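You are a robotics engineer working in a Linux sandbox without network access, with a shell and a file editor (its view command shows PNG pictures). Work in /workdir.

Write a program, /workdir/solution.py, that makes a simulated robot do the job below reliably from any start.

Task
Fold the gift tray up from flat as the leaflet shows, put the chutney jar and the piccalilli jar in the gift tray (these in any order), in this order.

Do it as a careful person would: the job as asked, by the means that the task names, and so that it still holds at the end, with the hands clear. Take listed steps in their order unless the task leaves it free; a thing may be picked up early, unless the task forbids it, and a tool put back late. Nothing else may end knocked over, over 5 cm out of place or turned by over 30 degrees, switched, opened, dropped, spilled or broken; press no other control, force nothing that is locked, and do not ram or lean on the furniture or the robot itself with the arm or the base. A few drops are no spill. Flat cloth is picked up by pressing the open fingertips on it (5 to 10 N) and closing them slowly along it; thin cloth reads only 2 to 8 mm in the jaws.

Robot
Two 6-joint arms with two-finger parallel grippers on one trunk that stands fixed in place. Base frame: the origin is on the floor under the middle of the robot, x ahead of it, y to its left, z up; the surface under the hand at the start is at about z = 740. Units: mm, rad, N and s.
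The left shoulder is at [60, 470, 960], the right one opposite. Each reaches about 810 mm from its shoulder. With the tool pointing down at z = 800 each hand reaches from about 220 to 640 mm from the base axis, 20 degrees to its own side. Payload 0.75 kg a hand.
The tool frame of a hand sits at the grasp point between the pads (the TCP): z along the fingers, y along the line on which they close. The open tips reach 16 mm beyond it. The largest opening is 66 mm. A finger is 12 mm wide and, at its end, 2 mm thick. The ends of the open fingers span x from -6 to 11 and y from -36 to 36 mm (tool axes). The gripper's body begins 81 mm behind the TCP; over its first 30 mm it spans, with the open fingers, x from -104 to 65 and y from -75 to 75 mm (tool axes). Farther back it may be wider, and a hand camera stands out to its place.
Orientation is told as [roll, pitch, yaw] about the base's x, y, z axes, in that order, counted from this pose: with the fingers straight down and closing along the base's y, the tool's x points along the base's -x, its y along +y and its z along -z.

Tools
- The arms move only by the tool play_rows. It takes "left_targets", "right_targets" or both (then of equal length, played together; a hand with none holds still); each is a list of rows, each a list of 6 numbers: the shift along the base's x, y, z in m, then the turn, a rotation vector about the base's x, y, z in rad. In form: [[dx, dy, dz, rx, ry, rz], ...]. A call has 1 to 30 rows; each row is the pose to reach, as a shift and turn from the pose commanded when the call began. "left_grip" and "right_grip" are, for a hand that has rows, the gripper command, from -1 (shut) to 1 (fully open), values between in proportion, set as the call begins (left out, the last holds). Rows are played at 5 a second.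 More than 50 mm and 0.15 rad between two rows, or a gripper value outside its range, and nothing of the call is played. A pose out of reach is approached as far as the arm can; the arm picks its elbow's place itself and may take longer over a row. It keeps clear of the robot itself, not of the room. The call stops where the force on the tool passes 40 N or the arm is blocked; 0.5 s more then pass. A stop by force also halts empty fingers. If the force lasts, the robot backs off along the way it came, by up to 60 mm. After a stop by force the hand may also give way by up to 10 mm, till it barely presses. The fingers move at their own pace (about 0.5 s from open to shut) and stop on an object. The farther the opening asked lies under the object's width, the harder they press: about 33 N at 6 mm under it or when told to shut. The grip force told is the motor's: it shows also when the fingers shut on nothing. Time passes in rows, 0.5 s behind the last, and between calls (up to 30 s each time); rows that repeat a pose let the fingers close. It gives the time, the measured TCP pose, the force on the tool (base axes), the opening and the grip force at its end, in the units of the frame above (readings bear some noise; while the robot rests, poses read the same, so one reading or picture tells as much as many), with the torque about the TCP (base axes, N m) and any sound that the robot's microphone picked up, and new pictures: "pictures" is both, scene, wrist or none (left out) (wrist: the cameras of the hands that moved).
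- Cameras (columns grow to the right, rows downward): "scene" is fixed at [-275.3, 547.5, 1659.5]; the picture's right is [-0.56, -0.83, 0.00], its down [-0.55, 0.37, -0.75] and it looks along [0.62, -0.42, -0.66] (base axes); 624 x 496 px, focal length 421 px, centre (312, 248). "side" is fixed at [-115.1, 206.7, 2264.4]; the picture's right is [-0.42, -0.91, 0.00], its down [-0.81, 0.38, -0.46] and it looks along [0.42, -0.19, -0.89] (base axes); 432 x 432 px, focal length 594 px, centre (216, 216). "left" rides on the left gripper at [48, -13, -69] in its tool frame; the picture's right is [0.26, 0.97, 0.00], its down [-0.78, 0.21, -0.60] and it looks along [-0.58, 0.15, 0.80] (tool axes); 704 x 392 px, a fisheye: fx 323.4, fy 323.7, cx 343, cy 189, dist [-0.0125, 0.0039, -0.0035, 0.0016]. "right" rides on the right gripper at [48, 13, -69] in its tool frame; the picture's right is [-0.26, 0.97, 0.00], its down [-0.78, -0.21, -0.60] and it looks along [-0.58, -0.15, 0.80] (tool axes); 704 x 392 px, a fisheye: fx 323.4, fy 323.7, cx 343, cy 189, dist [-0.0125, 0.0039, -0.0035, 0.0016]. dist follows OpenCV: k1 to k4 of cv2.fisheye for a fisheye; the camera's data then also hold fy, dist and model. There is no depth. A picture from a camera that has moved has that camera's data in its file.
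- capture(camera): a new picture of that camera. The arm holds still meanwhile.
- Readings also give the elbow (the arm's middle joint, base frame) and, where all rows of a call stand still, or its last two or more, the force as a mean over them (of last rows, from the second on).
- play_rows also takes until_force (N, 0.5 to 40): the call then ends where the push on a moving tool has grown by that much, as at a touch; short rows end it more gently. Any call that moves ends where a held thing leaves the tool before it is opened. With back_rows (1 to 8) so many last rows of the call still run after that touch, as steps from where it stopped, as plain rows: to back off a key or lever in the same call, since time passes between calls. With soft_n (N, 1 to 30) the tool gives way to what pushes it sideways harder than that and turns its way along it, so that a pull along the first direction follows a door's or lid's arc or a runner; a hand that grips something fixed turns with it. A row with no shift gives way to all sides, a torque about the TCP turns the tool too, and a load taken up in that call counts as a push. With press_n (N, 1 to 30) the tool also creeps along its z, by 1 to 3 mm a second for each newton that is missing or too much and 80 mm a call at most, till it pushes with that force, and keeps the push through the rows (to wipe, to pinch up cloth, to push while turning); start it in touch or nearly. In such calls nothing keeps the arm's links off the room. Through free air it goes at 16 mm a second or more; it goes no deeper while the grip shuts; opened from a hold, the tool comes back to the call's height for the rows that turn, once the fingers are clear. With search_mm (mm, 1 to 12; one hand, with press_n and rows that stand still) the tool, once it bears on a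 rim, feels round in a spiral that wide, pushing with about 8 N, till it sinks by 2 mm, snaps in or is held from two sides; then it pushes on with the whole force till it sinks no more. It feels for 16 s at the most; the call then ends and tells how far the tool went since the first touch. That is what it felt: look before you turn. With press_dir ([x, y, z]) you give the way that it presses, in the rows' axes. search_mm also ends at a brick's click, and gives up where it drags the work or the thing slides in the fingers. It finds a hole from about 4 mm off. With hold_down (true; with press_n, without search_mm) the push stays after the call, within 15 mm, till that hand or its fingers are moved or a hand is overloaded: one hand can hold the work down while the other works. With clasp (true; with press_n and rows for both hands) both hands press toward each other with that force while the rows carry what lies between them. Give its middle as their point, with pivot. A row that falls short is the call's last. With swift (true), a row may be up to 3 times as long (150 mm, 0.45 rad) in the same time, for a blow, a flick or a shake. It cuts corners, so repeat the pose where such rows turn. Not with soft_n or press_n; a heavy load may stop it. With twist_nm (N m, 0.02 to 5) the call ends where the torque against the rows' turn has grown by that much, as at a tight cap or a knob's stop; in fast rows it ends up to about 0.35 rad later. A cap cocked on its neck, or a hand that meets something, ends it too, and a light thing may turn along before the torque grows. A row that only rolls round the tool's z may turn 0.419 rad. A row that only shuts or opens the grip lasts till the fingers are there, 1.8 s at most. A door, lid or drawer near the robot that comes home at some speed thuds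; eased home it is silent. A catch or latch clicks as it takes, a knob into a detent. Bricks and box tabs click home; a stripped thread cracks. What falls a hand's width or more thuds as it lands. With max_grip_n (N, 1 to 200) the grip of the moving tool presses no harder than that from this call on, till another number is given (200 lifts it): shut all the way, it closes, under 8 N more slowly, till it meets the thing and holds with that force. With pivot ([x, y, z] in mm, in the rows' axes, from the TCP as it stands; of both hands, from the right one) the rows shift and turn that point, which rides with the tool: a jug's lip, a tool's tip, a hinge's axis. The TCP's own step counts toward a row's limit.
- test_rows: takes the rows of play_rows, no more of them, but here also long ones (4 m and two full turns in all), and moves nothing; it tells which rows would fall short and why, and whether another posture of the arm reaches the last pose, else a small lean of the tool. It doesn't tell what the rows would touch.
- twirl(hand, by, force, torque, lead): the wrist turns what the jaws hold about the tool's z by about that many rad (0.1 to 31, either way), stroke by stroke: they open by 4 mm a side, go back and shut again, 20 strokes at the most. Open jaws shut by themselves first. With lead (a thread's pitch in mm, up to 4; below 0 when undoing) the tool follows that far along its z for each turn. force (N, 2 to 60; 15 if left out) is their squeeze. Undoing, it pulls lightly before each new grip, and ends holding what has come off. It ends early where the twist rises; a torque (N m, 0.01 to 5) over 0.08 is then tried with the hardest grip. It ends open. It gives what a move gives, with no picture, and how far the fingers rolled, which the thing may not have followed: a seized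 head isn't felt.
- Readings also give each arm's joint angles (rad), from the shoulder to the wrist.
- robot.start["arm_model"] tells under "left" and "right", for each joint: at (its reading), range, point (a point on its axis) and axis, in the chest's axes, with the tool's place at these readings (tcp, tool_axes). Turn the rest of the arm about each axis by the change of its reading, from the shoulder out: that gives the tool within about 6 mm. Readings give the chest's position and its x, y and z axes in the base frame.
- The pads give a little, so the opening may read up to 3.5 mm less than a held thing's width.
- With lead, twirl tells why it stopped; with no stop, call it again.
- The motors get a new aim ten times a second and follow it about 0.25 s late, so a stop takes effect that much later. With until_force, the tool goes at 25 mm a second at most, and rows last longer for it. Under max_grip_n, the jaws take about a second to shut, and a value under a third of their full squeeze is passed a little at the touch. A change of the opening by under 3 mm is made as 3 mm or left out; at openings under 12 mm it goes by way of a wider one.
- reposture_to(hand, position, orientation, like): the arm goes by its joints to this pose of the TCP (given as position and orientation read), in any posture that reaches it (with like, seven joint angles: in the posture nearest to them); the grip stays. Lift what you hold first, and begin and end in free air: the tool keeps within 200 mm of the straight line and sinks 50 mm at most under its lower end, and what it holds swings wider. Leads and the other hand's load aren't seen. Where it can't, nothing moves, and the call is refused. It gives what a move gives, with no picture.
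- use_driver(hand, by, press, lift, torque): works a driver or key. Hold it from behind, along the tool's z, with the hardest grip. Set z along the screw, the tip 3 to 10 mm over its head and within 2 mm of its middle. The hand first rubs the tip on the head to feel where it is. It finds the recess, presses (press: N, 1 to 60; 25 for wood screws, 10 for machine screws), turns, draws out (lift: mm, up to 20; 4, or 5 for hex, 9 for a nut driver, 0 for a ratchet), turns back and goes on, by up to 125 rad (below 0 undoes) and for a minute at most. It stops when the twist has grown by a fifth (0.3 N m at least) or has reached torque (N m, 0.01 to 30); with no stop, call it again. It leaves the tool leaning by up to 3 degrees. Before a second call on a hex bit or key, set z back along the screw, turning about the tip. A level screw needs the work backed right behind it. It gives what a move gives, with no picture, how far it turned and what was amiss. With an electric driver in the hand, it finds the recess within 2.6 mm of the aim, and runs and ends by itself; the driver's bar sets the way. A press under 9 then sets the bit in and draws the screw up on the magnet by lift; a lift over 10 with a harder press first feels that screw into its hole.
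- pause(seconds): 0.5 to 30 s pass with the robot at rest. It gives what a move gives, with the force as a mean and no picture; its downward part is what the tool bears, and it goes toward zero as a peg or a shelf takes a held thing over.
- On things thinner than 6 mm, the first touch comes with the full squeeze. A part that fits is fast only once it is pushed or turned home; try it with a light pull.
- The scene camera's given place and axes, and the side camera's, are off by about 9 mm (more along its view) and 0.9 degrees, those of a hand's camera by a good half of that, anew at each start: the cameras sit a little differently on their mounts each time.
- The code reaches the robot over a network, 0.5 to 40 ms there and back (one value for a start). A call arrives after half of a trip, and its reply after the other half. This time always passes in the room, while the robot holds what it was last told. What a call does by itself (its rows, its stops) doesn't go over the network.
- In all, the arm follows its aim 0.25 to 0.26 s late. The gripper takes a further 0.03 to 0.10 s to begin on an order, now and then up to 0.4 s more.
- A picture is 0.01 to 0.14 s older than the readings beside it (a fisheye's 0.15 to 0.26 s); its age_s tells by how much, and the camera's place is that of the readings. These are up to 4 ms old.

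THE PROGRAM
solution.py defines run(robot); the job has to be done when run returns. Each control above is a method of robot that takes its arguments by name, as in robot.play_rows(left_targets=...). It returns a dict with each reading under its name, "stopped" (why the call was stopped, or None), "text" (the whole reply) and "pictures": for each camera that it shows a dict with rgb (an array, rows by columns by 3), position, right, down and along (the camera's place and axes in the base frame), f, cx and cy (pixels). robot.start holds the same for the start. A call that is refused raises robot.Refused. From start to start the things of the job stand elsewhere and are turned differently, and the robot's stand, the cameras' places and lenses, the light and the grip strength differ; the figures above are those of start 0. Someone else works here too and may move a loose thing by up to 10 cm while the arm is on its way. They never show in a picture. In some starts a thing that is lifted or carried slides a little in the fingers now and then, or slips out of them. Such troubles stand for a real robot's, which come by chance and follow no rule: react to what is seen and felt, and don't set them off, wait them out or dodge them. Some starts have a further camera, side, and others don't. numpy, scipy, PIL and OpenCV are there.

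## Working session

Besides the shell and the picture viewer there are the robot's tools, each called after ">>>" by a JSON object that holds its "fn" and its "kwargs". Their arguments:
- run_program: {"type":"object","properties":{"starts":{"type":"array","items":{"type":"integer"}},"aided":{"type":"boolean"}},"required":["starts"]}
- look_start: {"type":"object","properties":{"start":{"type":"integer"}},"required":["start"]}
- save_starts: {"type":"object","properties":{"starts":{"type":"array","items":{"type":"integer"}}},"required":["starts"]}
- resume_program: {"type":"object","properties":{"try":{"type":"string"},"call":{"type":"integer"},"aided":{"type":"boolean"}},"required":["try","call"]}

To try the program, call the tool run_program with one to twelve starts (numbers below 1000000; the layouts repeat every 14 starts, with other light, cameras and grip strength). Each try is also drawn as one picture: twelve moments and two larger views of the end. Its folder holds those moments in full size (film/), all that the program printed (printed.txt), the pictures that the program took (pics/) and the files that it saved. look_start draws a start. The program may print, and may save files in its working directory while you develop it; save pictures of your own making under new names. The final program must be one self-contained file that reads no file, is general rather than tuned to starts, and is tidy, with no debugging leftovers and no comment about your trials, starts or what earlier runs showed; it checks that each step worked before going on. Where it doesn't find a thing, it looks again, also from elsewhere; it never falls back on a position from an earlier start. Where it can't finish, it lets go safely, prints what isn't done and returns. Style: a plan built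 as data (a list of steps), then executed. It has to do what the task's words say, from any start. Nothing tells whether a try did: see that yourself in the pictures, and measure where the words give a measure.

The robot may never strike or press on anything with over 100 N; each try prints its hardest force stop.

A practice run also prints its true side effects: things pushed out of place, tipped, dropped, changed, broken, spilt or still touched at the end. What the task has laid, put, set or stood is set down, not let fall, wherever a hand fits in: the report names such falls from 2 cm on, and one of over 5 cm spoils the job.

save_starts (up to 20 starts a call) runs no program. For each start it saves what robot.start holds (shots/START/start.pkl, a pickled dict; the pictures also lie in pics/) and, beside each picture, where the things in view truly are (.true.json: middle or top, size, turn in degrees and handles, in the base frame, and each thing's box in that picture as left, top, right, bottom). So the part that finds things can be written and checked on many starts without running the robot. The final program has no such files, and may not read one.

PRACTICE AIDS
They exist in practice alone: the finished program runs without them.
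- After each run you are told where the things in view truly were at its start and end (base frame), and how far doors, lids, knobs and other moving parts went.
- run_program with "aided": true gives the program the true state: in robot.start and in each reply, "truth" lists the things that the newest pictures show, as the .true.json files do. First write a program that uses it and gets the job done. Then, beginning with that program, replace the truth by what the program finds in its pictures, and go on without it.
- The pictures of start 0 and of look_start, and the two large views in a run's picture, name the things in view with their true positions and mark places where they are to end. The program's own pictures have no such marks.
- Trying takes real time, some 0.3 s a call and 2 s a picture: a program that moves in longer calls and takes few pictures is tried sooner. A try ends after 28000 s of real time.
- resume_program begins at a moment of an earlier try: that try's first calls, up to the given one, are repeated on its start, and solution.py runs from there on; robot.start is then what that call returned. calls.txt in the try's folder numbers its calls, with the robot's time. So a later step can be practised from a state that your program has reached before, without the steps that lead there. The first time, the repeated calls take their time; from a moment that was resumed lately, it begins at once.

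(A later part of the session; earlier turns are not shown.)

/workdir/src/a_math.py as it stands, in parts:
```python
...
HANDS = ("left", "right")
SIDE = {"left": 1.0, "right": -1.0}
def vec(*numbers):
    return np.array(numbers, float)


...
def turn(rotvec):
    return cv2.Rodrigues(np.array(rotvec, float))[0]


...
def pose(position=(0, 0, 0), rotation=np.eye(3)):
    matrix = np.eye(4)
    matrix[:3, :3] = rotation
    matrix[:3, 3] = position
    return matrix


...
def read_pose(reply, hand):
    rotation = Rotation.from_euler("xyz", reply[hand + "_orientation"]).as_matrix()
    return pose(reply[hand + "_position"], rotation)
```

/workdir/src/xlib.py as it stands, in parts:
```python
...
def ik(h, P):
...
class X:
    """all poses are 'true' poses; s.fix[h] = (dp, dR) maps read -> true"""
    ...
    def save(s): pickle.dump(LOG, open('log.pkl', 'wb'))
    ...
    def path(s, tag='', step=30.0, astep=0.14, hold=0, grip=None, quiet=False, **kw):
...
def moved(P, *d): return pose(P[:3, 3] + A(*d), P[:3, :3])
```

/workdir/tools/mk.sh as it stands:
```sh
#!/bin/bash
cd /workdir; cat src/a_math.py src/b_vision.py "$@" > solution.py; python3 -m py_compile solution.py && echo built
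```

View /workdir/start0/pics/000_scene.png

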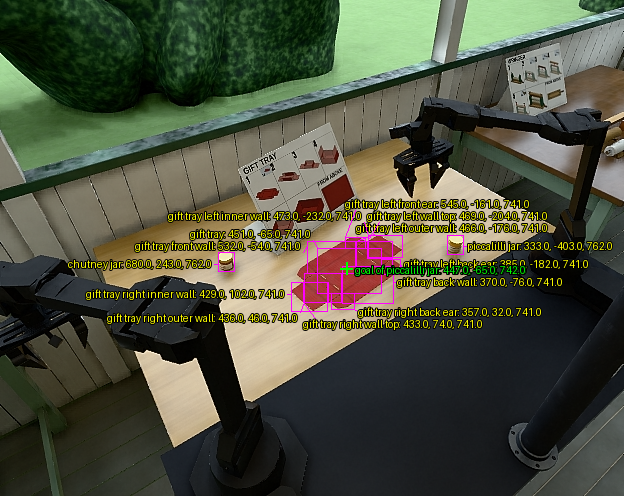

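```bash
cd /workdir && cat exp/e3.py && ls runs/008_start11 runs/008_start11/film && cat runs/008_start11/printed.txt | cut -c1-220 | tail -50 && cat shots/11/pics/000_side.true.json | head -c 3000
```

```text
def run(robot):
    x = X(robot)
    try:
        x.path('up', left=pose((360, 150, 930), Rz(-50)), right=pose((380, -200, 930), Rz(50)), hold=2, quiet=True)
        x.angles('start'); x.calib('left'); x.calib('right')
        K = x.card
        HL = Rx(-40)
        x.path('over', left=K @ tipat((-30, 20, 50), HL), right=K @ tipat((30, -120, 30), Rx(20), -1, 66), hold=2, quiet=True)
        x.calib('left')
        x.path('hold', left=[K @ tipat((-30, 20, 30), HL), K @ tipat((-30, 20, -20), HL)], grip={'left': 0}, hold=2, step=10, quiet=True)
        for th, push in ((15, 20), (15, 30), (35, 25), (55, 25), (62, 25), (8, 25)):
            HR = Rx(th); print('== tilt', th, 'push', push)
            x.angles(); K = x.card
            T = lambda y, z: K @ tipat((30, y, z), HR, -1, 66)
            x.path('over', right=[T(-120, 45), T(-116, 12)], hold=2, quiet=True); x.calib('right')
            x.path('down', right=T(-114, 0), hold=1, step=5, quiet=True)
            x.path('in', right=T(-108 + push, 0), hold=1, step=5, pictures='wrist'); x.angles('in')
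            x.path('lift', right=T(-108 + push, 24), hold=1, step=3, pictures='wrist'); t = x.angles('lift')
            if t['front wall']['now'] > 4: break
        else: return
        for a in (30, 50, 70, 90):
            r = np.radians(a)
            x.path('arc', right=T(-56 - 35 * np.cos(r) + 5, 18 + 40 * np.sin(r)), hold=1, step=5, pictures='wrist'); x.angles('arc%d' % a)
        x.path('back', right=T(-110, 65), hold=1, step=10, pictures='both'); x.angles('back')
        robot.pause(seconds=10); x.angles('later')
    finally:
        x.save()
runs/008_start11:
calls.txt
film
film.png
log.pkl
pics
printed.txt
solution.py

runs/008_start11/film:
00_0s.png
01_5s.png
02_11s.png
03_17s.png
04_23s.png
05_28s.png
06_28s.png
07_34s.png
08_40s.png
09_46s.png
10_57s.png
11_57s.png
    start [401.0, -32.0, 741.0] 16.0 0 
    calib left 120 0.53 [-0.1  4.4  0.8] [0.5 1.5 4.9] tips [379.2 180.3 920.8] [332.4 133.9 922.6]
    calib right 127 0.43 [-0.4  0.   1. ] [-1.4 -1.7  2.8] tips [ 354.8 -184.8  919.7] [ 407.  -224.9  921.3]
    calib left 97 0.27 [ 2.4  3.5 -0.2] [-0.6  4.2  3.5] tips [358.5   3.  771.7] [373.2 -44.5 815. ]
== tilt 15 push 20
     [407.0, -40.0, 741.0] 17.0 0 
    calib right 62 0.85 [-2.8  3.3 -1.1] [-1.6 -1.6  3.7] tips [445.3 -82.8 766.8] [ 464.1 -143.7  750.2]
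12 in | r tip[ 461.2 -103.4  749.7] e[  9.  -18.5   1.1] F[-5.  -9.1  5.4] w65.9
    in [407.0, -40.0, 741.0] 17.0 0 
14 lift | r tip[444.5 -90.9 754.6] e[ -7.3  -5.6 -18. ] F[ 0.4  0.2 -3.9] w65.9
    lift [407.0, -41.0, 741.0] 17.0 0 
== tilt 15 push 30
     [407.0, -41.0, 741.0] 17.0 0 
    calib right 58 1.16 [-3.7  2.7 -1.3] [-1.6 -1.8  3.6] tips [452.3 -85.3 772.9] [ 470.4 -146.3  755.7]
20 in | r tip[ 463.  -101.9  749.6] e[ 13.7 -25.7   1.1] F[ -7.4 -13.5   6.6] w65.9
    in [409.0, -40.0, 741.0] 18.0 0 
22 lift | r tip[441.2 -81.3 756. ] e[ -7.7  -4.7 -16.6] F[ 3.8  3.2 -3.6] w65.9
    lift [409.0, -40.0, 741.0] 18.0 0 fw=1
== tilt 35 push 25
     [409.0, -40.0, 741.0] 18.0 0 fw=1
    calib right 75 0.80 [-5.4  3.  -3.4] [-1.4 -1.7  3.5] tips [454.7 -91.4 792.6] [ 470.7 -142.7  754.4]
28 in | r tip[ 468.5 -106.2  761.1] e[ 13.2 -22.5   2.2] F[ -4.1 -10.4   5.7] w65.9
    in [409.0, -40.0, 741.0] 18.0 0 fw=1
30 lift | r tip[447.  -87.8 767.2] e[ -7.6  -3.7 -15.8] F[ 0.8  0.8 -3.8] w65.9
    lift [409.0, -40.0, 741.0] 18.0 0 
== tilt 55 push 25
     [409.0, -40.0, 741.0] 18.0 0 
    calib right 91 0.73 [-8.1  4.1 -4.2] [-1.3 -1.7  3.4] tips [ 457.9 -107.   807.7] [ 468.3 -143.3  753.7]
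36 in | r tip[ 471.3 -114.9  770.1] e[ 13.4 -23.6   2.9] F[-4.3 -9.9  8.1] w65.7
    in [409.0, -40.0, 741.0] 18.0 0 
38 lift | r tip[ 470.8 -113.5  775.7] e[ 12.9 -22.1 -15.3] F[ 8.9 -2.7 -5.4] w65.9
    lift [409.0, -40.0, 741.0] 18.0 0 fw=6
40 arc | r tip[ 469.4 -110.2  789.4] e[ 12.1 -20.4 -15.6] F[ 8.9 -1.4 -5.1] w65.9
    arc30 [409.0, -40.0, 741.0] 18.0 0 fw=22
42 arc | r tip[ 467.2 -103.1  802. ] e[ 12.4 -20.8 -13.7] F[ 6.1 -2.6 -2.9] w65.9
    arc50 [409.0, -40.0, 741.0] 18.0 0 fw=38
44 arc | r tip[464.3 -95.  810.8] e[ 12.7 -22.6 -11.8] F[ 4.6 -4.6 -0.8] w65.9
    arc70 [409.0, -40.0, 741.0] 18.0 0 fw=52
46 arc | r tip[458.1 -75.7 821.2] e[ 10.2 -14.8  -4. ] F[ 2.3 -3.1  4.7] w65.5
    arc90 [409.0, -40.0, 741.0] 18.0 0 fw=78
48 back | r tip[ 462.6 -117.   820.3] e[ -3.    0.2 -11.9] F[ 6.1  2.5 -4.2] w65.9
    back [409.0, -40.0, 741.0] 18.0 0 fw=37
    later [409.0, -40.0, 741.0] 18.0 0 fw=37
{"time_s": 0.0, "things": [{"name": "gift tray", "centre": [401.0, -32.0, 741.0], "size": [171.0, 112.0, 2.0], "yaw": 16.0, "tilt": 0, "foot_top_z": [740.0, 742.0], "box": [153, 203, 223, 269]}, {"name": "chutney jar", "centre": [456.0, 213.0, 762.0], "size": [43.0, 43.0, 45.0], "yaw": 161.0, "tilt": 0, "foot_top_z": [740.0, 785.0], "box": [94, 266, 107, 279]}, {"name": "gift tray inside", "top": [400.0, -28.0, 742.0], "size": [132.0, 86.0], "yaw": 16.0}, {"name": "piccalilli jar", "centre": [236.0, -280.0, 762.0], "size": [43.0, 43.0, 45.0], "yaw": -87.0, "tilt": 0, "foot_top_z": [740.0, 785.0], "box": [284, 220, 302, 237]}, {"name": "gift tray front wall", "centre": [424.0, -111.0, 741.0], "moves": "turns", "axis": [-0.96, -0.28, 0.0], "pivot": [417.0, -85.0, 741.0], "now": -0.0, "shut_open": [90.0, 0.0], "box": [177, 190, 234, 237]}, {"name": "gift tray left front ear",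 "centre": [320.0, -139.0, 741.0], "handles": [[300.0, -141.0, 741.0]], "moves": "turns", "axis": [-0.28, 0.96, 0.0], "pivot": [344.0, -134.0, 741.0], "now": -0.0, "shut_open": [90.0, 0.0], "box": [223, 224, 244, 247]}, {"name": "gift tray right front ear", "centre": [527.0, -79.0, 741.0], "handles": [[545.0, -70.0, 741.0]], "moves": "turns", "axis": [0.28, -0.96, 0.0], "pivot": [505.0, -88.0, 741.0], "now": -0.0, "shut_open": [90.0, 0.0], "box": [165, 184, 187, 203]}, {"name": "gift tray left outer wall", "centre": [294.0, -63.0, 741.0], "moves": "turns", "axis": [-0.28, 0.96, 0.0], "pivot": [319.0, -56.0, 741.0], "now": 0.0, "shut_open": [90.0, 0.0], "box": [200, 238, 238, 281]}, {"name": "gift tray left back ear", "centre": [276.0, 16.0, 741.0], "handles": [[258.0, 6.0, 741.0]], "moves": "turns", "axis": [-0.28, 0.96, 0.0], "pivot": [298.0, 24.0, 741.0], "now": 0.0, "shut_open": [90.0, 0.0], "box": [190, 270, 212, 290]}, {"name": "gift tray left wall top", "centre": [267.0, -71.0, 741.0], "moves": "turns", "axis": [-0.28, 0.96, 0.0], "pivot": [269.0, -70.0, 741.0], "now": -0.0, "shut_open": [90.0, 0.0], "box": [215, 250, 239, 281]}, {"name": "gift tray back wall", "centre": [379.0, 47.0, 741.0], "moves": "turns", "axis": [0.96, 0.28, 0.0], "pivot": [386.0, 22.0, 741.0], "now": -0.0, "shut_open": [90.0, 0.0], "box": [142, 234, 199, 280]}, {"name": "gift tray left inner wall", "centre": [240.0, -78.0, 741.0], "handles": [[223.0, -83.0, 741.0]], "moves": "turns", "axis": [-0.28, 0.96, 0.0], "pivot": [265.0, -71.0, 741.0], "now": -0.0, "shut_open": [90.0, 0.0], "box": [216, 251, 252, 291]}, {"name": "gift tray right outer wall", "centre": [509.0, -1.0, 741.0], "moves": "turns", "axis": [0.28, -0.96, 0.0], "pivot": [484.0, -8.0, 741.0], "now": 0.0, "shut_open": [90.0, 0.0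], "box": [138, 193, 176, 233]}, {"name": "gift tray right wall top", "centre": [536.0, 7.0, 741.0], "moves": "turns", "axis": [0.28, -0.96, 0.0], "pivot": [534.0, 7.0, 741.0], "now": -0.0, "shut_open": [90.0, 0.0], "box": [138, 193, 162, 221]}, {"name": "gift tray right inner wall", "centre": [563.0, 15.0, 741.0]
```

```bash
cd /workdir && cat > tools/fr.py <<'EOF'
exec(open('/workdir/tools/dv.py').read())
exec(open('/workdir/src/xlib.py').read())
np.set_printoptions(precision=1,suppress=True,linewidth=200)
for run in sys.argv[1:]:
    L=pickle.load(open(glob.glob('/workdir/runs/%03d_*'%int(run))[0]+'/log.pkl','rb'))
    print('run',run, len(L))
    for h in HANDS:
        last=None
        for l in L:
            r=l['r']
            if h+'_position' not in r or 'state' not in l: continue
            C=np.array(l['state'][0][h]); qc,_=ik(h,C); qr,_=ik(h,read_pose(r,h))
            if last is not None and l['kw'] and h+'_targets' in l['kw']:
                print(h[0],l['n'],l['tag'].ljust(6),'dq',(qc-last)*1000,'err',(qr-qc)*1000,'ik-read',(qr-np.array(r[h+'_joint angles'])[[0,1,3,4,5,6]])*1000 if 0 else '', np.array(r[h+'_contact_force']))
            last=qc
EOF
python3 tools/fr.py 8 9 | cut -c1-170; python3 -c "
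import pickle
s=pickle.load(open('/workdir/shots/11/start.pkl','rb')); print(s['text']); print(s['arm_model'])"; ls -la --time-style=full-iso runs/009_start11 | head; tail -3 runs/009_start11/calls.txt | cut -c1-200
```

```text
run 8 51
l 1 up     dq [ -237.8    43.3   415.8    -3.7  -475.  -1107.9] err [ -5.4 -10.8  -7.1  15.7  18.9 -12.4] ik-read  [ 0.5 -1.1  2.5]
l 5 over   dq [  91.8  341.7   89.9 1085.2 -929.5  185.1] err [  1.3 -16.1  20.4  41.3  -5.1 -38.9] ik-read  [0.5 0.3 2. ]
l 7 hold   dq [  25.8  153.5   -4.5  538.5 -106.6 -553.4] err [ -0.  -44.7  22.4  86.    2.3 -76.3] ik-read  [-5.5  8.5 19.9]
r 1 up     dq [ 163.9   16.8  175.9    0.7 -209.3 -704.8] err [-14.6  -7.2  -8.7  13.9  11.2 -12.6] ik-read  [-0.7 -1.   3.3]
r 5 over   dq [-104.4  494.9 -306.   447.1 -261.4  295.2] err [  3.3 -16.9  35.2   8.7 -16.4  -6.8] ik-read  [-5.6 -2.6  1.3]
r 9 over   dq [  21.2   61.6  -66.1 -105.9   15.9   65.1] err [ -3.1 -14.9  29.1  -0.5 -10.1   3.8] ik-read  [-5.7 -3.4  1.6]
r 11 down   dq [ -4.6  17.9   3.1   7.9 -24.3  -0.6] err [  0.7 -14.9  23.8   6.1  -9.2  -3. ] ik-read  [-4.4 -2.8  2.9]
r 12 in     dq [ 46.9  27.8 -56.5  -9.3  13.5  58.2] err [-34.6 -19.8  34.1  -5.9 -11.7   2.3] ik-read  [-5.  -9.1  5.4]
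r 14 lift   dq [  0.  -44.3  -2.5 -10.2  44.2  18.5] err [  1.7  20.6  24.3  -2.2 -14.2  -0.6] ik-read  [ 0.4  0.2 -3.9]
r 17 over   dq [-52.2 -10.2  66.2  15.1 -37.8 -73.7] err [ -5.3 -14.7  14.1   0.4  -9.1   2.2] ik-read  [0.7 0.1 2.4]
r 19 down   dq [  3.   29.7 -13.8   5.3 -12.8  -5.4] err [ -4.  -17.7  29.6  -0.3 -17.4   4.3] ik-read  [-2.7 -2.6  1.8]
r 20 in     dq [ 64.5  39.8 -81.  -13.   20.1  80.4] err [-50.7 -21.6  37.8  -4.5  -7.4   2.3] ik-read  [ -7.4 -13.5   6.6]
r 22 lift   dq [  0.  -43.9  -2.6  -9.8  43.9  18. ] err [  2.   15.6  29.8   4.5 -19.2  -4.2] ik-read  [ 3.8  3.2 -3.6]
r 25 over   dq [-203.2  -21.9  183.   468.9  -44.6 -530. ] err [ -3.1 -20.   23.9   8.3 -10.7  -0.9] ik-read  [1.5 0.  3.5]
r 27 down   dq [  3.   25.5 -14.    1.5  -9.8  -6.4] err [ -6.8 -19.5  35.2  14.3  -6.9  -0.3] ik-read  [-8.3 -5.7  6.8]
r 28 in     dq [ 60.   17.  -35.6   1.9 -21.7  57.8] err [-48.9 -20.4  34.5  10.1 -11.3  -9.4] ik-read  [ -4.1 -10.4   5.7]
r 30 lift   dq [  0.  -48.8   3.7 -22.4  31.8  39.1] err [  0.5  18.3  24.6  11.1 -11.4  -2.2] ik-read  [ 0.8  0.8 -3.8]
r 33 over   dq [-181.4   80.6   74.8  386.6  163.5 -432.4] err [ -4.7 -17.3  27.3   7.   -7.7   4.1] ik-read  [-2.8 -2.2  2.1]
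r 35 down   dq [  0.1  33.4 -24.7   1.6  -1.9  -9.4] err [ -5.6 -16.9  29.   12.9  -2.9  10.3] ik-read  [-8.9 -5.4  6.8]
r 36 in     dq [ 62.    5.7 -12.8  29.9 -39.8  26.8] err [-52.4 -18.5  30.3   6.9  -1.1  11. ] ik-read  [-4.3 -9.9  8.1]
r 38 lift   dq [  0.  -55.5  16.4 -18.2  14.7  40.5] err [-47.3  22.1  13.4   8.5 -15.9 -13.5] ik-read  [ 8.9 -2.7 -5.4]
r 40 arc    dq [  3.4 -30.5   5.4  -9.7   7.3  26.9] err [-43.6  22.8  13.    8.  -15.6 -11.4] ik-read  [ 8.9 -1.4 -5.1]
r 42 arc    dq [ 15.5 -20.4  -1.8  -2.8  -2.5  28.1] err [-44.8  18.4  15.6   7.9 -12.   -8.8] ik-read  [ 6.1 -2.6 -2.9]
r 44 arc    dq [ 20.8 -10.7  -6.6   1.3  -8.5  25.1] err [-48.   11.4  20.9   4.3  -8.4 -13.1] ik-read  [ 4.6 -4.6 -0.8]
r 46 arc    dq [ 23.5   0.3 -10.4   5.2 -13.6  18.9] err [-33.8  -0.2  20.1  15.4  -7.6  -1.3] ik-read  [ 2.3 -3.1  4.7]
r 48 back   dq [-117.2  -32.2   37.5  -47.9   84.7  -48.4] err [  1.9  19.1  12.1  14.5 -11.5   3.1] ik-read  [ 6.1  2.5 -4.2]
run 9 42
r 50 out    dq [ -4.4 114.7 -75.9 -71.3 -55.4  -4.9] err [ 1.9 -8.3 20.3  7.  -7.2  7.2] ik-read  [-5.6 -2.9  2.6]
r 52 push   dq [134.  -37.2 -36.7  17.9 -58.8 132.2] err [-19.7  14.4  32.    3.5  -8.4  -0.7] ik-read  [-1.6 -4.2 -1.7]
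r 54 back   dq [-104.6   11.4   37.4  -16.3   50.9  -95. ] err [ -0.9   0.4  16.2  13.4 -12.6   1.7] ik-read  [ 3.5  1.8 -0.7]
r 56 push   dq [104.6 -11.4 -37.4  16.3 -50.9  95. ] err [-20.3  11.1  28.8  -0.1 -10.4   0.8] ik-read  [-1.  -3.8 -2.6]
r 60 back   dq [-104.6   11.4   37.4  -16.3   50.9  -95. ] err [  1.6  -4.   19.2  13.6 -13.4   1.5] ik-read  [ 2.5  1.  -0.9]
r 62 push   dq [134.9   2.1 -57.3  23.  -70.1 115.3] err [-23.7  -7.7  26.6  -2.5 -10.   -1.9] ik-read  [-5.2 -6.5  1.7]
r 64 back   dq [-134.9   -2.1   57.3  -23.    70.1 -115.3] err [ -1.   -8.3  20.4  14.5 -13.8  -0.9] ik-read  [2.4 1.7 0.2]
r 66 push   dq [157.4  26.6 -76.3  33.1 -89.2 120. ] err [-14.  -19.   30.2  11.5  -9.9  -3.1] ik-read  [-4.5 -2.8  4.4]
r 68 back   dq [-157.4  -26.6   76.3  -33.1   89.2 -120. ] err [  0.5  -5.4  16.6  12.7 -13.    2.5] ik-read  [2.2 1.  0.3]
r 70 push   dq [157.4  26.6 -76.3  33.1 -89.2 120. ] err [-10.7 -18.   31.8  10.9 -12.1  -3.1] ik-read  [-4.2 -3.8  4.5]
r 74 back   dq [-157.4  -26.6   76.3  -33.1   89.2 -120. ] err [  0.1  -5.   18.9  15.6 -13.   -2.4] ik-read  [2.3 1.4 0.9]
r 76 push   dq [ 168.6   52.   -89.5   43.4 -103.1  112.2] err [ -5.3 -26.5  32.7  18.4  -8.3   8.3] ik-read  [-6.3 -5.2  9.3]
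r 78 back   dq [-168.6  -52.    89.5  -43.4  103.1 -112.2] err [  0.6  -6.1  16.6  14.  -11.2   2.1] ik-read  [3.7 2.2 0.1]
r 80 push   dq [ 176.    76.6 -101.1   53.2 -114.4  101.8] err [ -7.2 -33.   27.   22.6   4.9  29.4] ik-read  [-8.6 -8.4 15.4]
r 82 back   dq [-176.   -76.6  101.1  -53.2  114.4 -101.8] err [ -1.  -10.8  17.5  12.7 -12.3   2.7] ik-read  [-0.6 -0.3  1.2]
r 84 push   dq [ 176.   110.  -111.5   66.6 -124.6   77.1] err [ -2.5 -37.3  17.9  23.7  11.   41.9] ik-read  [-11.  -10.1  21.5]
r 86 back   dq [-176.  -110.   111.5  -66.6  124.6  -77.1] err [  0.8  -6.5  13.8  12.3 -11.4   3.8] ik-read  [1.  1.2 0.6]
time: 0.0
left_position: [274.4, 90.0, 1072.4]
left_orientation: [0.012, 0.011, -0.003]
left_contact_force: [0.2, 0.0, 0.5]
left_ft_torque: [0.02, 0.01, -0.01]
left_gripper_width: 65.9
left_grasp_force: 0.0
left_joint angles: [1.056, 0.288, 0.0, 1.145, 0.003, 1.724, 1.052]
left_elbow: [130.0, 346.1, 1231.0]
right_position: [425.6, -252.5, 988.1]
right_orientation: [-0.009, 0.014, 0.004]
right_contact_force: [-0.9, 0.1, -0.1]
right_ft_torque: [0.02, 0.01, -0.01]
right_gripper_width: 65.9
right_grasp_force: 0.1
right_joint angles: [0.538, 0.253, 0.0, 1.478, 0.0, 1.428, 0.532]
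right_elbow: [174.0, -402.1, 1235.9]
chest position: [0.0, 0.0, 959.9]
chest axes: [[1.0, 0.0, 0.0], [0.0, 1.0, 0.0], [0.0, 0.0, 1.0]]
{'left': {'at': [1.05592, 0.28815, 0.0, 1.14441, 0.00332, 1.72491, 1.05191], 'range': [[-3.05433, 3.05433], [-1.81514, 1.22173], [0.0, 0.0], [0.03491, 3.10669], [-3.05433, 3.05433], [-1.8326, 2.19911], [-3.05433, 3.05433]], 'point': [[60.0, 470.0, -48.0], [60.0, 470.0, 0.0], [60.0, 470.0, 0.0], [130.1, 346.1, 270.7], [227.6, 173.7, 298.3], [276.4, 87.5, 312.1], [275.3, 88.8, 207.4]], 'axis': [[0.0, 0.0, -1.0], [0.8704, 0.4924, 0.0], [0.0, 0.0, 0.0], [0.8704, 0.4924, 0.0], [-0.4877, 0.8621, -0.1379], [0.8706, 0.492, -0.0034], [0.0107, -0.0121, 0.9999]], 'slides': [False, False, False, False, False, False, False], 'tcp': [274.3, 89.9, 112.4], 'tool_axes': [[-0.9999, 0.0038, 0.0099], [0.0039, 0.9999, 0.012], [-0.0099, 0.0121, -0.9999]]}, 'right': {'at': [0.53704, 0.25272, 0.0, 1.47794, -0.00017, 1.4275, 0.53302], 'range': [[-3.05433, 3.05433], [-1.81514, 1.22173], [0.0, 0.0], [0.03491, 3.10669], [-3.05433, 3.05433], [-1.8326, 2.19911], [-3.05433, 3.05433]], 'point': [[60.0, -470.0, -48.1], [60.0, -470.0, 0.0], [60.0, -470.0, 0.0], [174.0, -402.1, 275.6], [343.7, -301.1, 243.7], [428.5, -250.6, 227.8], [427.0, -251.5, 123.1]], 'axis': [[0.0, 0.0, 1.0], [-0.5115, 0.8593, 0.0], [0.0, 0.0, 0.0], [-0.5115, 0.8593, 0.0], [0.8483, 0.505, -0.1592], [-0.5116, 0.8593, -0.0002], [-0.0142, -0.0087, -0.9999]], 'slides': [False, False, False, False, False, False, False], 'tcp': [425.7, -252.4, 28.1], 'tool_axes': [[-0.9999, -0.0031, 0.0134], [-0.0032, 1.0, -0.0087], [-0.0134, -0.0087, -0.9999]]}}
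total 14788
drwxr-xr-x  4 agent agent     4096 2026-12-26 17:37:32.178898401 +0000 .
drwxr-xr-x 10 agent agent     4096 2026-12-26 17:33:09.038887302 +0000 ..
-rw-r--r--  1 agent agent     1669 1970-01-01 00:00:00.000000000 +0000 calls.txt
drwxr-xr-x  2 agent agent     4096 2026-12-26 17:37:32.170898401 +0000 film
-rw-r--r--  1 agent agent  1331712 1970-01-01 00:00:00.000000000 +0000 film.png
-rw-r--r--  1 agent agent 13750789 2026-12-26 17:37:01.566897110 +0000 log.pkl
drwxr-xr-x  2 agent agent     4096 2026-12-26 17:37:01.546649954 +0000 pics
-rw-r--r--  1 agent agent     1054 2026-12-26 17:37:01.554897109 +0000 printed.txt
-rw-r--r--  1 agent agent    25363 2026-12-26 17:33:09.043878165 +0000 solution.py
87 111.3 s capture
88 131.8 s pause
89 131.8 s capture
```

```bash
cd /workdir && cat > src/c_kin.py <<'EOF'


# ----------------------------------------------------------------------------
# The arms' geometry. Six joints: waist, shoulder, elbow, roll, pitch, roll.
# ----------------------------------------------------------------------------

UPPER_ARM, FOREARM, WRIST = vec(59.55, 0, 300), 300.0, 199.7
TOOL_FLIP = np.diag([-1.0, 1.0, -1.0])
JOINT_AXES = np.array([(0, 0, 1), (0, 1, 0), (0, 1, 0)] * 2, float)
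JOINT_AXES[5] = (0, 0, 1)


def shoulder(hand):
    return vec(60, 470 * SIDE[hand], 960)


def joints_for(hand, target):
    """The joint angles that put the hand frame there."""
    tool = target[:3, :3] @ TOOL_FLIP
    wrist = target[:3, 3] - WRIST * tool[:, 2] - shoulder(hand)
    upper, crook = np.linalg.norm(UPPER_ARM), np.arctan2(UPPER_ARM[0], UPPER_ARM[2])
    bend = np.arccos(np.clip((wrist @ wrist - upper ** 2 - FOREARM ** 2) / (2 * upper * FOREARM), -1, 1))
    waist = np.arctan2(wrist[1], wrist[0])
    lean = (np.arctan2(np.hypot(wrist[0], wrist[1]), wrist[2])
            - np.arctan2(FOREARM * np.sin(bend), upper + FOREARM * np.cos(bend)))
    rest = (turn([0, 0, waist]) @ turn([0, lean + bend, 0])).T @ tool
    return vec(waist, lean - crook, bend + crook, np.arctan2(rest[1, 2], rest[0, 2]),
               np.arccos(np.clip(rest[2, 2], -1, 1)), np.arctan2(rest[2, 1], -rest[2, 0]))


def chain(hand, joints):
    """The hand frame at these joint angles, and a point and the axis of each joint."""
    links = (vec(0, 0, 0), UPPER_ARM, vec(0, 0, FOREARM), vec(0, 0, 0), vec(0, 0, WRIST), vec(0, 0, 0))
    point, rotation, points, axes = shoulder(hand), np.eye(3), [], []
    for angle, axis, link in zip(joints, JOINT_AXES, links):
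        points.append(point)
        axes.append(rotation @ axis)
        rotation = rotation @ turn(axis * angle)
        point = point + rotation @ link
    return pose(point, rotation @ TOOL_FLIP), np.array(points), np.array(axes)


def joint_torques(hand, joints, point, force):
    """What a force (N) at a point asks of each joint (N m)."""
    _, points, axes = chain(hand, joints)
    return (np.cross(point - points, force) * axes).sum(1) / 1000
EOF
cat > tools/fr2.py <<'EOF'
exec(open('/workdir/tools/dv.py').read())
exec(open('/workdir/src/c_kin.py').read())
np.set_printoptions(precision=2,suppress=True,linewidth=200)
E=[];T=[];Q=[]
for run in sys.argv[1:]:
    L=pickle.load(open(glob.glob('/workdir/runs/%03d_*'%int(run))[0]+'/log.pkl','rb'))
    for h in HANDS:
        for l in L:
            r=l['r']
            if h+'_position' not in r or 'state' not in l or not l['kw'] or h+'_targets' not in l['kw']: continue
            C=np.array(l['state'][0][h]); H=read_pose(r,h); qc=joints_for(h,C); qr=joints_for(h,H)
            P,pts,ax=chain(h,qr)
            tau=joint_torques(h,qr,H[:3,3],np.array(r[h+'_contact_force']))+ax@np.array(r[h+'_ft_torque'])
            E.append(qr-qc);T.append(tau);Q.append(qr)
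            print(h[0],l['n'],np.abs(P-H).max().round(3),qr,(qr-qc)*1000,tau)
E=np.array(E);T=np.array(T)
for j in range(6):
    a=np.polyfit(T[:,j],E[:,j]*1000,1); print(j,a,np.std(np.polyval(a,T[:,j])-E[:,j]*1000))
EOF
python3 tools/fr2.py 8 9 | cut -c1-170
```

```text
l 1 0.0 [-0.81  0.32  1.55 -0.02  1.27  0.07] [  5.44 -10.82  -7.13 -15.68  18.93  12.45] [-0.17 -0.92 -0.85 -0.07 -0.03 -0.  ]
l 5 0.0 [-0.91  0.66  1.67 -1.13  0.32 -0.09] [ -1.27 -16.07  20.37 -41.31  -5.08  38.9 ] [ 0.19 -1.06 -0.61 -0.02  0.03  0.04]
l 7 0.0 [-0.94  0.78  1.67 -1.71  0.22  0.5 ] [  0.02 -44.66  22.38 -85.95   2.34  76.33] [-0.14 -9.37 -2.6  -0.17  1.01  0.05]
r 1 0.0 [ 0.69  0.26  1.65  0.01  1.23 -0.18] [-14.56  -7.22  -8.72  13.86  11.22 -12.56] [-0.1  -1.22 -0.45 -0.12  0.37 -0.04]
r 5 0.0 [0.6  0.75 1.38 0.46 0.94 0.12] [  3.35 -16.88  35.25   8.73 -16.42  -6.77] [ 1.04  0.43  1.85 -0.06  1.35 -0.04]
r 9 0.0 [0.61 0.81 1.31 0.34 0.96 0.19] [ -3.08 -14.86  29.08  -0.49 -10.07   3.79] [ 0.68  0.5   2.   -0.11  1.43 -0.02]
r 11 0.0 [0.61 0.83 1.31 0.36 0.94 0.18] [  0.73 -14.89  23.77   6.11  -9.16  -3.  ] [ 0.44 -0.43  1.16  0.08  1.13  0.02]
r 12 0.0 [0.63 0.85 1.26 0.33 0.95 0.25] [-34.62 -19.82  34.13  -5.91 -11.72   2.28] [-1.95 -0.92  1.94 -0.8   1.75  0.07]
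r 14 0.0 [0.66 0.85 1.25 0.33 0.99 0.26] [  1.66  20.58  24.26  -2.19 -14.18  -0.6 ] [-0.06  1.88  0.78 -0.26 -0.21 -0.05]
r 17 0.0 [0.6  0.8  1.31 0.35 0.96 0.19] [ -5.32 -14.67  14.08   0.38  -9.11   2.25] [-0.16 -1.32 -0.81  0.03 -0.08 -0.02]
r 19 0.0 [0.61 0.83 1.31 0.35 0.94 0.19] [ -4.01 -17.7   29.61  -0.28 -17.4    4.25] [-0.07 -0.11  0.95 -0.17  0.82 -0.  ]
r 20 0.0 [0.62 0.86 1.24 0.33 0.97 0.27] [-50.69 -21.56  37.76  -4.45  -7.36   2.31] [-2.98 -0.78  3.06 -1.25  2.46  0.13]
r 22 0.0 [0.68 0.86 1.23 0.33 1.   0.28] [  1.96  15.59  29.77   4.49 -19.16  -4.17] [-0.21  0.89 -0.81 -0.06 -1.08 -0.04]
r 25 0.0 [ 0.47  0.8   1.4   0.8   0.96 -0.25] [ -3.14 -20.03  23.91   8.29 -10.71  -0.89] [-0.41 -1.97 -1.29  0.29 -0.06 -0.03]
r 27 0.0 [ 0.47  0.83  1.4   0.81  0.96 -0.25] [ -6.76 -19.47  35.2   14.27  -6.87  -0.31] [ 0.41 -1.64  1.73 -0.38  1.83  0.08]
r 28 0.0 [ 0.49  0.84  1.36  0.81  0.93 -0.2 ] [-48.9  -20.38  34.49  10.14 -11.26  -9.35] [-2.84 -1.31  1.51 -1.06  1.14  0.03]
r 30 0.0 [ 0.54  0.83  1.36  0.79  0.96 -0.16] [  0.47  18.28  24.56  11.15 -11.37  -2.17] [-0.06  1.75  0.58 -0.19 -0.38  0.02]
r 33 0.0 [ 0.35  0.88  1.43  1.17  1.13 -0.58] [ -4.72 -17.29  27.3    7.01  -7.69   4.06] [ 0.15 -0.45  0.61 -0.29  0.78 -0.04]
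r 35 0.0 [ 0.35  0.91  1.41  1.18  1.13 -0.59] [ -5.63 -16.93  28.97  12.91  -2.91  10.28] [ 0.53 -1.56  1.69 -0.51  1.92  0.13]
r 36 0.0 [ 0.36  0.92  1.4   1.2   1.1  -0.56] [-52.43 -18.48  30.35   6.9   -1.06  11.03] [-2.61 -2.68  0.56 -0.59  1.33  0.05]
r 38 0.0 [ 0.37  0.9   1.4   1.19  1.1  -0.54] [-47.26  22.11  13.43   8.53 -15.91 -13.54] [-4.26  1.47 -1.03 -0.33 -2.33 -0.05]
r 40 0.0 [ 0.38  0.87  1.4   1.18  1.1  -0.51] [-43.62  22.77  13.03   7.95 -15.63 -11.41] [-3.67  1.34 -1.18 -0.28 -2.25 -0.09]
r 42 0.0 [ 0.39  0.85  1.41  1.17  1.1  -0.48] [-44.82  18.38  15.55   7.94 -12.01  -8.81] [-3.3   0.79 -0.7  -0.34 -1.57 -0.04]
r 44 0.0 [ 0.41  0.83  1.4   1.17  1.1  -0.46] [-48.03  11.4   20.91   4.31  -8.35 -13.09] [-3.38  0.13 -0.46 -0.57 -0.92 -0.11]
r 46 0.0 [ 0.45  0.82  1.39  1.19  1.09 -0.43] [-33.84  -0.22  20.06  15.44  -7.61  -1.32] [-2.   -2.59 -1.49  0.24 -0.04 -0.09]
r 48 0.0 [ 0.36  0.8   1.42  1.14  1.17 -0.48] [  1.89  19.09  12.08  14.51 -11.54   3.1 ] [-1.17  1.3  -0.87  0.21 -1.57  0.08]
r 50 0.0 [ 0.36  0.89  1.35  1.06  1.12 -0.48] [ 1.92 -8.31 20.34  6.99 -7.17  7.21] [ 0.73 -0.21  1.38 -0.44  1.33 -0.02]
r 52 0.0 [ 0.47  0.88  1.33  1.07  1.06 -0.35] [-19.66  14.42  32.04   3.46  -8.45  -0.74] [-1.01  1.56  1.59 -0.86  0.3   0.02]
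r 54 0.0 [ 0.39  0.87  1.35  1.07  1.1  -0.45] [ -0.92   0.38  16.24  13.4  -12.59   1.73] [-0.59 -0.34 -1.11  0.39 -0.85  0.03]
r 56 0.0 [ 0.47  0.87  1.33  1.07  1.05 -0.35] [-20.32  11.15  28.78  -0.07 -10.38   0.77] [-1.05  1.93  1.62 -0.93  0.15 -0.01]
r 60 0.0 [ 0.39  0.87  1.35  1.07  1.1  -0.45] [  1.57  -4.    19.2   13.58 -13.37   1.48] [-0.54  0.02 -0.62  0.21 -0.61  0.04]
r 62 0.0 [ 0.5   0.87  1.3   1.07  1.04 -0.33] [-23.69  -7.71  26.62  -2.46 -10.04  -1.91] [-0.42  0.23  1.82 -0.91  1.22 -0.11]
r 64 0.0 [ 0.39  0.87  1.36  1.07  1.1  -0.45] [ -1.02  -8.25  20.42  14.49 -13.83  -0.86] [-0.19 -0.57 -0.95  0.41 -0.49  0.04]
r 66 0.0 [ 0.53  0.88  1.29  1.1   1.02 -0.33] [-14.03 -19.    30.25  11.53  -9.88  -3.14] [ 0.86 -1.64  0.31 -0.06  1.2  -0.07]
r 68 0.0 [ 0.39  0.87  1.35  1.07  1.1  -0.44] [  0.46  -5.38  16.63  12.67 -13.05   2.54] [-0.45 -0.58 -0.86  0.32 -0.5   0.04]
r 70 0.0 [ 0.53  0.88  1.29  1.1   1.01 -0.33] [-10.68 -18.01  31.78  10.91 -12.09  -3.1 ] [ 0.32 -1.61  0.41 -0.11  1.18 -0.02]
r 74 0.0 [ 0.39  0.87  1.35  1.07  1.1  -0.45] [  0.09  -5.03  18.88  15.58 -13.03  -2.42] [-0.34 -0.93 -1.08  0.49 -0.47  0.06]
r 76 0.0 [ 0.55  0.9   1.28  1.12  1.   -0.33] [ -5.32 -26.47  32.66  18.45  -8.3    8.35] [ 0.72 -3.81 -0.14  0.24  1.92  0.05]
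r 78 0.0 [ 0.39  0.87  1.35  1.07  1.1  -0.45] [  0.64  -6.1   16.55  14.   -11.23   2.07] [-0.47 -0.76 -1.36  0.56 -0.78  0.05]
r 80 0.0 [ 0.56  0.92  1.26  1.13  1.01 -0.32] [ -7.21 -32.99  26.98  22.58   4.94  29.44] [ 0.39 -6.38 -0.57  0.56  2.79  0.32]
r 82 0.0 [ 0.39  0.86  1.35  1.07  1.1  -0.44] [ -1.   -10.83  17.49  12.65 -12.3    2.71] [-0.07 -0.59 -0.17  0.2   0.08  0.05]
r 84 0.0 [ 0.56  0.95  1.24  1.14  1.   -0.33] [ -2.46 -37.31  17.92  23.74  11.05  41.92] [ 0.7  -9.26 -1.41  0.99  3.54  0.38]
r 86 0.0 [ 0.39  0.87  1.35  1.07  1.1  -0.44] [  0.79  -6.53  13.84  12.27 -11.36   3.82] [ 0.05 -0.59 -0.63  0.33 -0.25  0.03]
0 [11.71 -5.04] 8.72147063980887
1 [ 5.38 -2.59] 10.076475402491099
2 [ 4.72 22.2 ] 7.662816142800378
3 [9.84 6.13] 16.986054166121047
4 [ 2.65 -9.42] 6.887624129358872
5 [94.26  2.01] 13.250719987769667
```

```bash
cd /workdir && cat > exp/e5.py <<'EOF'
def run(robot):
    x = X(robot)
    rng = np.random.default_rng(int(robot.start['left_position'][0]))
    try:
        x.path('up', left=pose((400, 200, 950), Rz(-50)), right=pose((400, -200, 950), Rz(50)), hold=1, quiet=True, step=45)
        for base in range(6):
            B = {}
            for h in HANDS:
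                s = SIDE[h]
                while True:
                    H = Rz(-s * rng.uniform(30, 100)) @ Ry(-rng.uniform(0, 55)) @ Rz(s * rng.choice([0, 90]))
                    P = pose((rng.uniform(340, 450), s * rng.uniform(130, 220), rng.uniform(850, 870)), H)
                    q, d = ik(h, P)
                    if d < 560 and abs(q[5]) < 2 and q[4] > 0.5 and abs(q[3]) < 1.5: break
                B[h] = P
            x.path('base', hold=1, quiet=True, step=45, **B)
            for k in range(6):
                amp = rng.choice([4, 10, 20])
                B2 = {h: moved(B[h], *rng.uniform(-amp, amp, 3)) for h in HANDS}
                x.path('jig', hold=int(rng.integers(0, 3)), quiet=True, step=rng.choice([5, 15]), **B2)
    finally:
        x.save()
EOF
tools/mk.sh src/xlib.py exp/e5.py
```

```text
built
```

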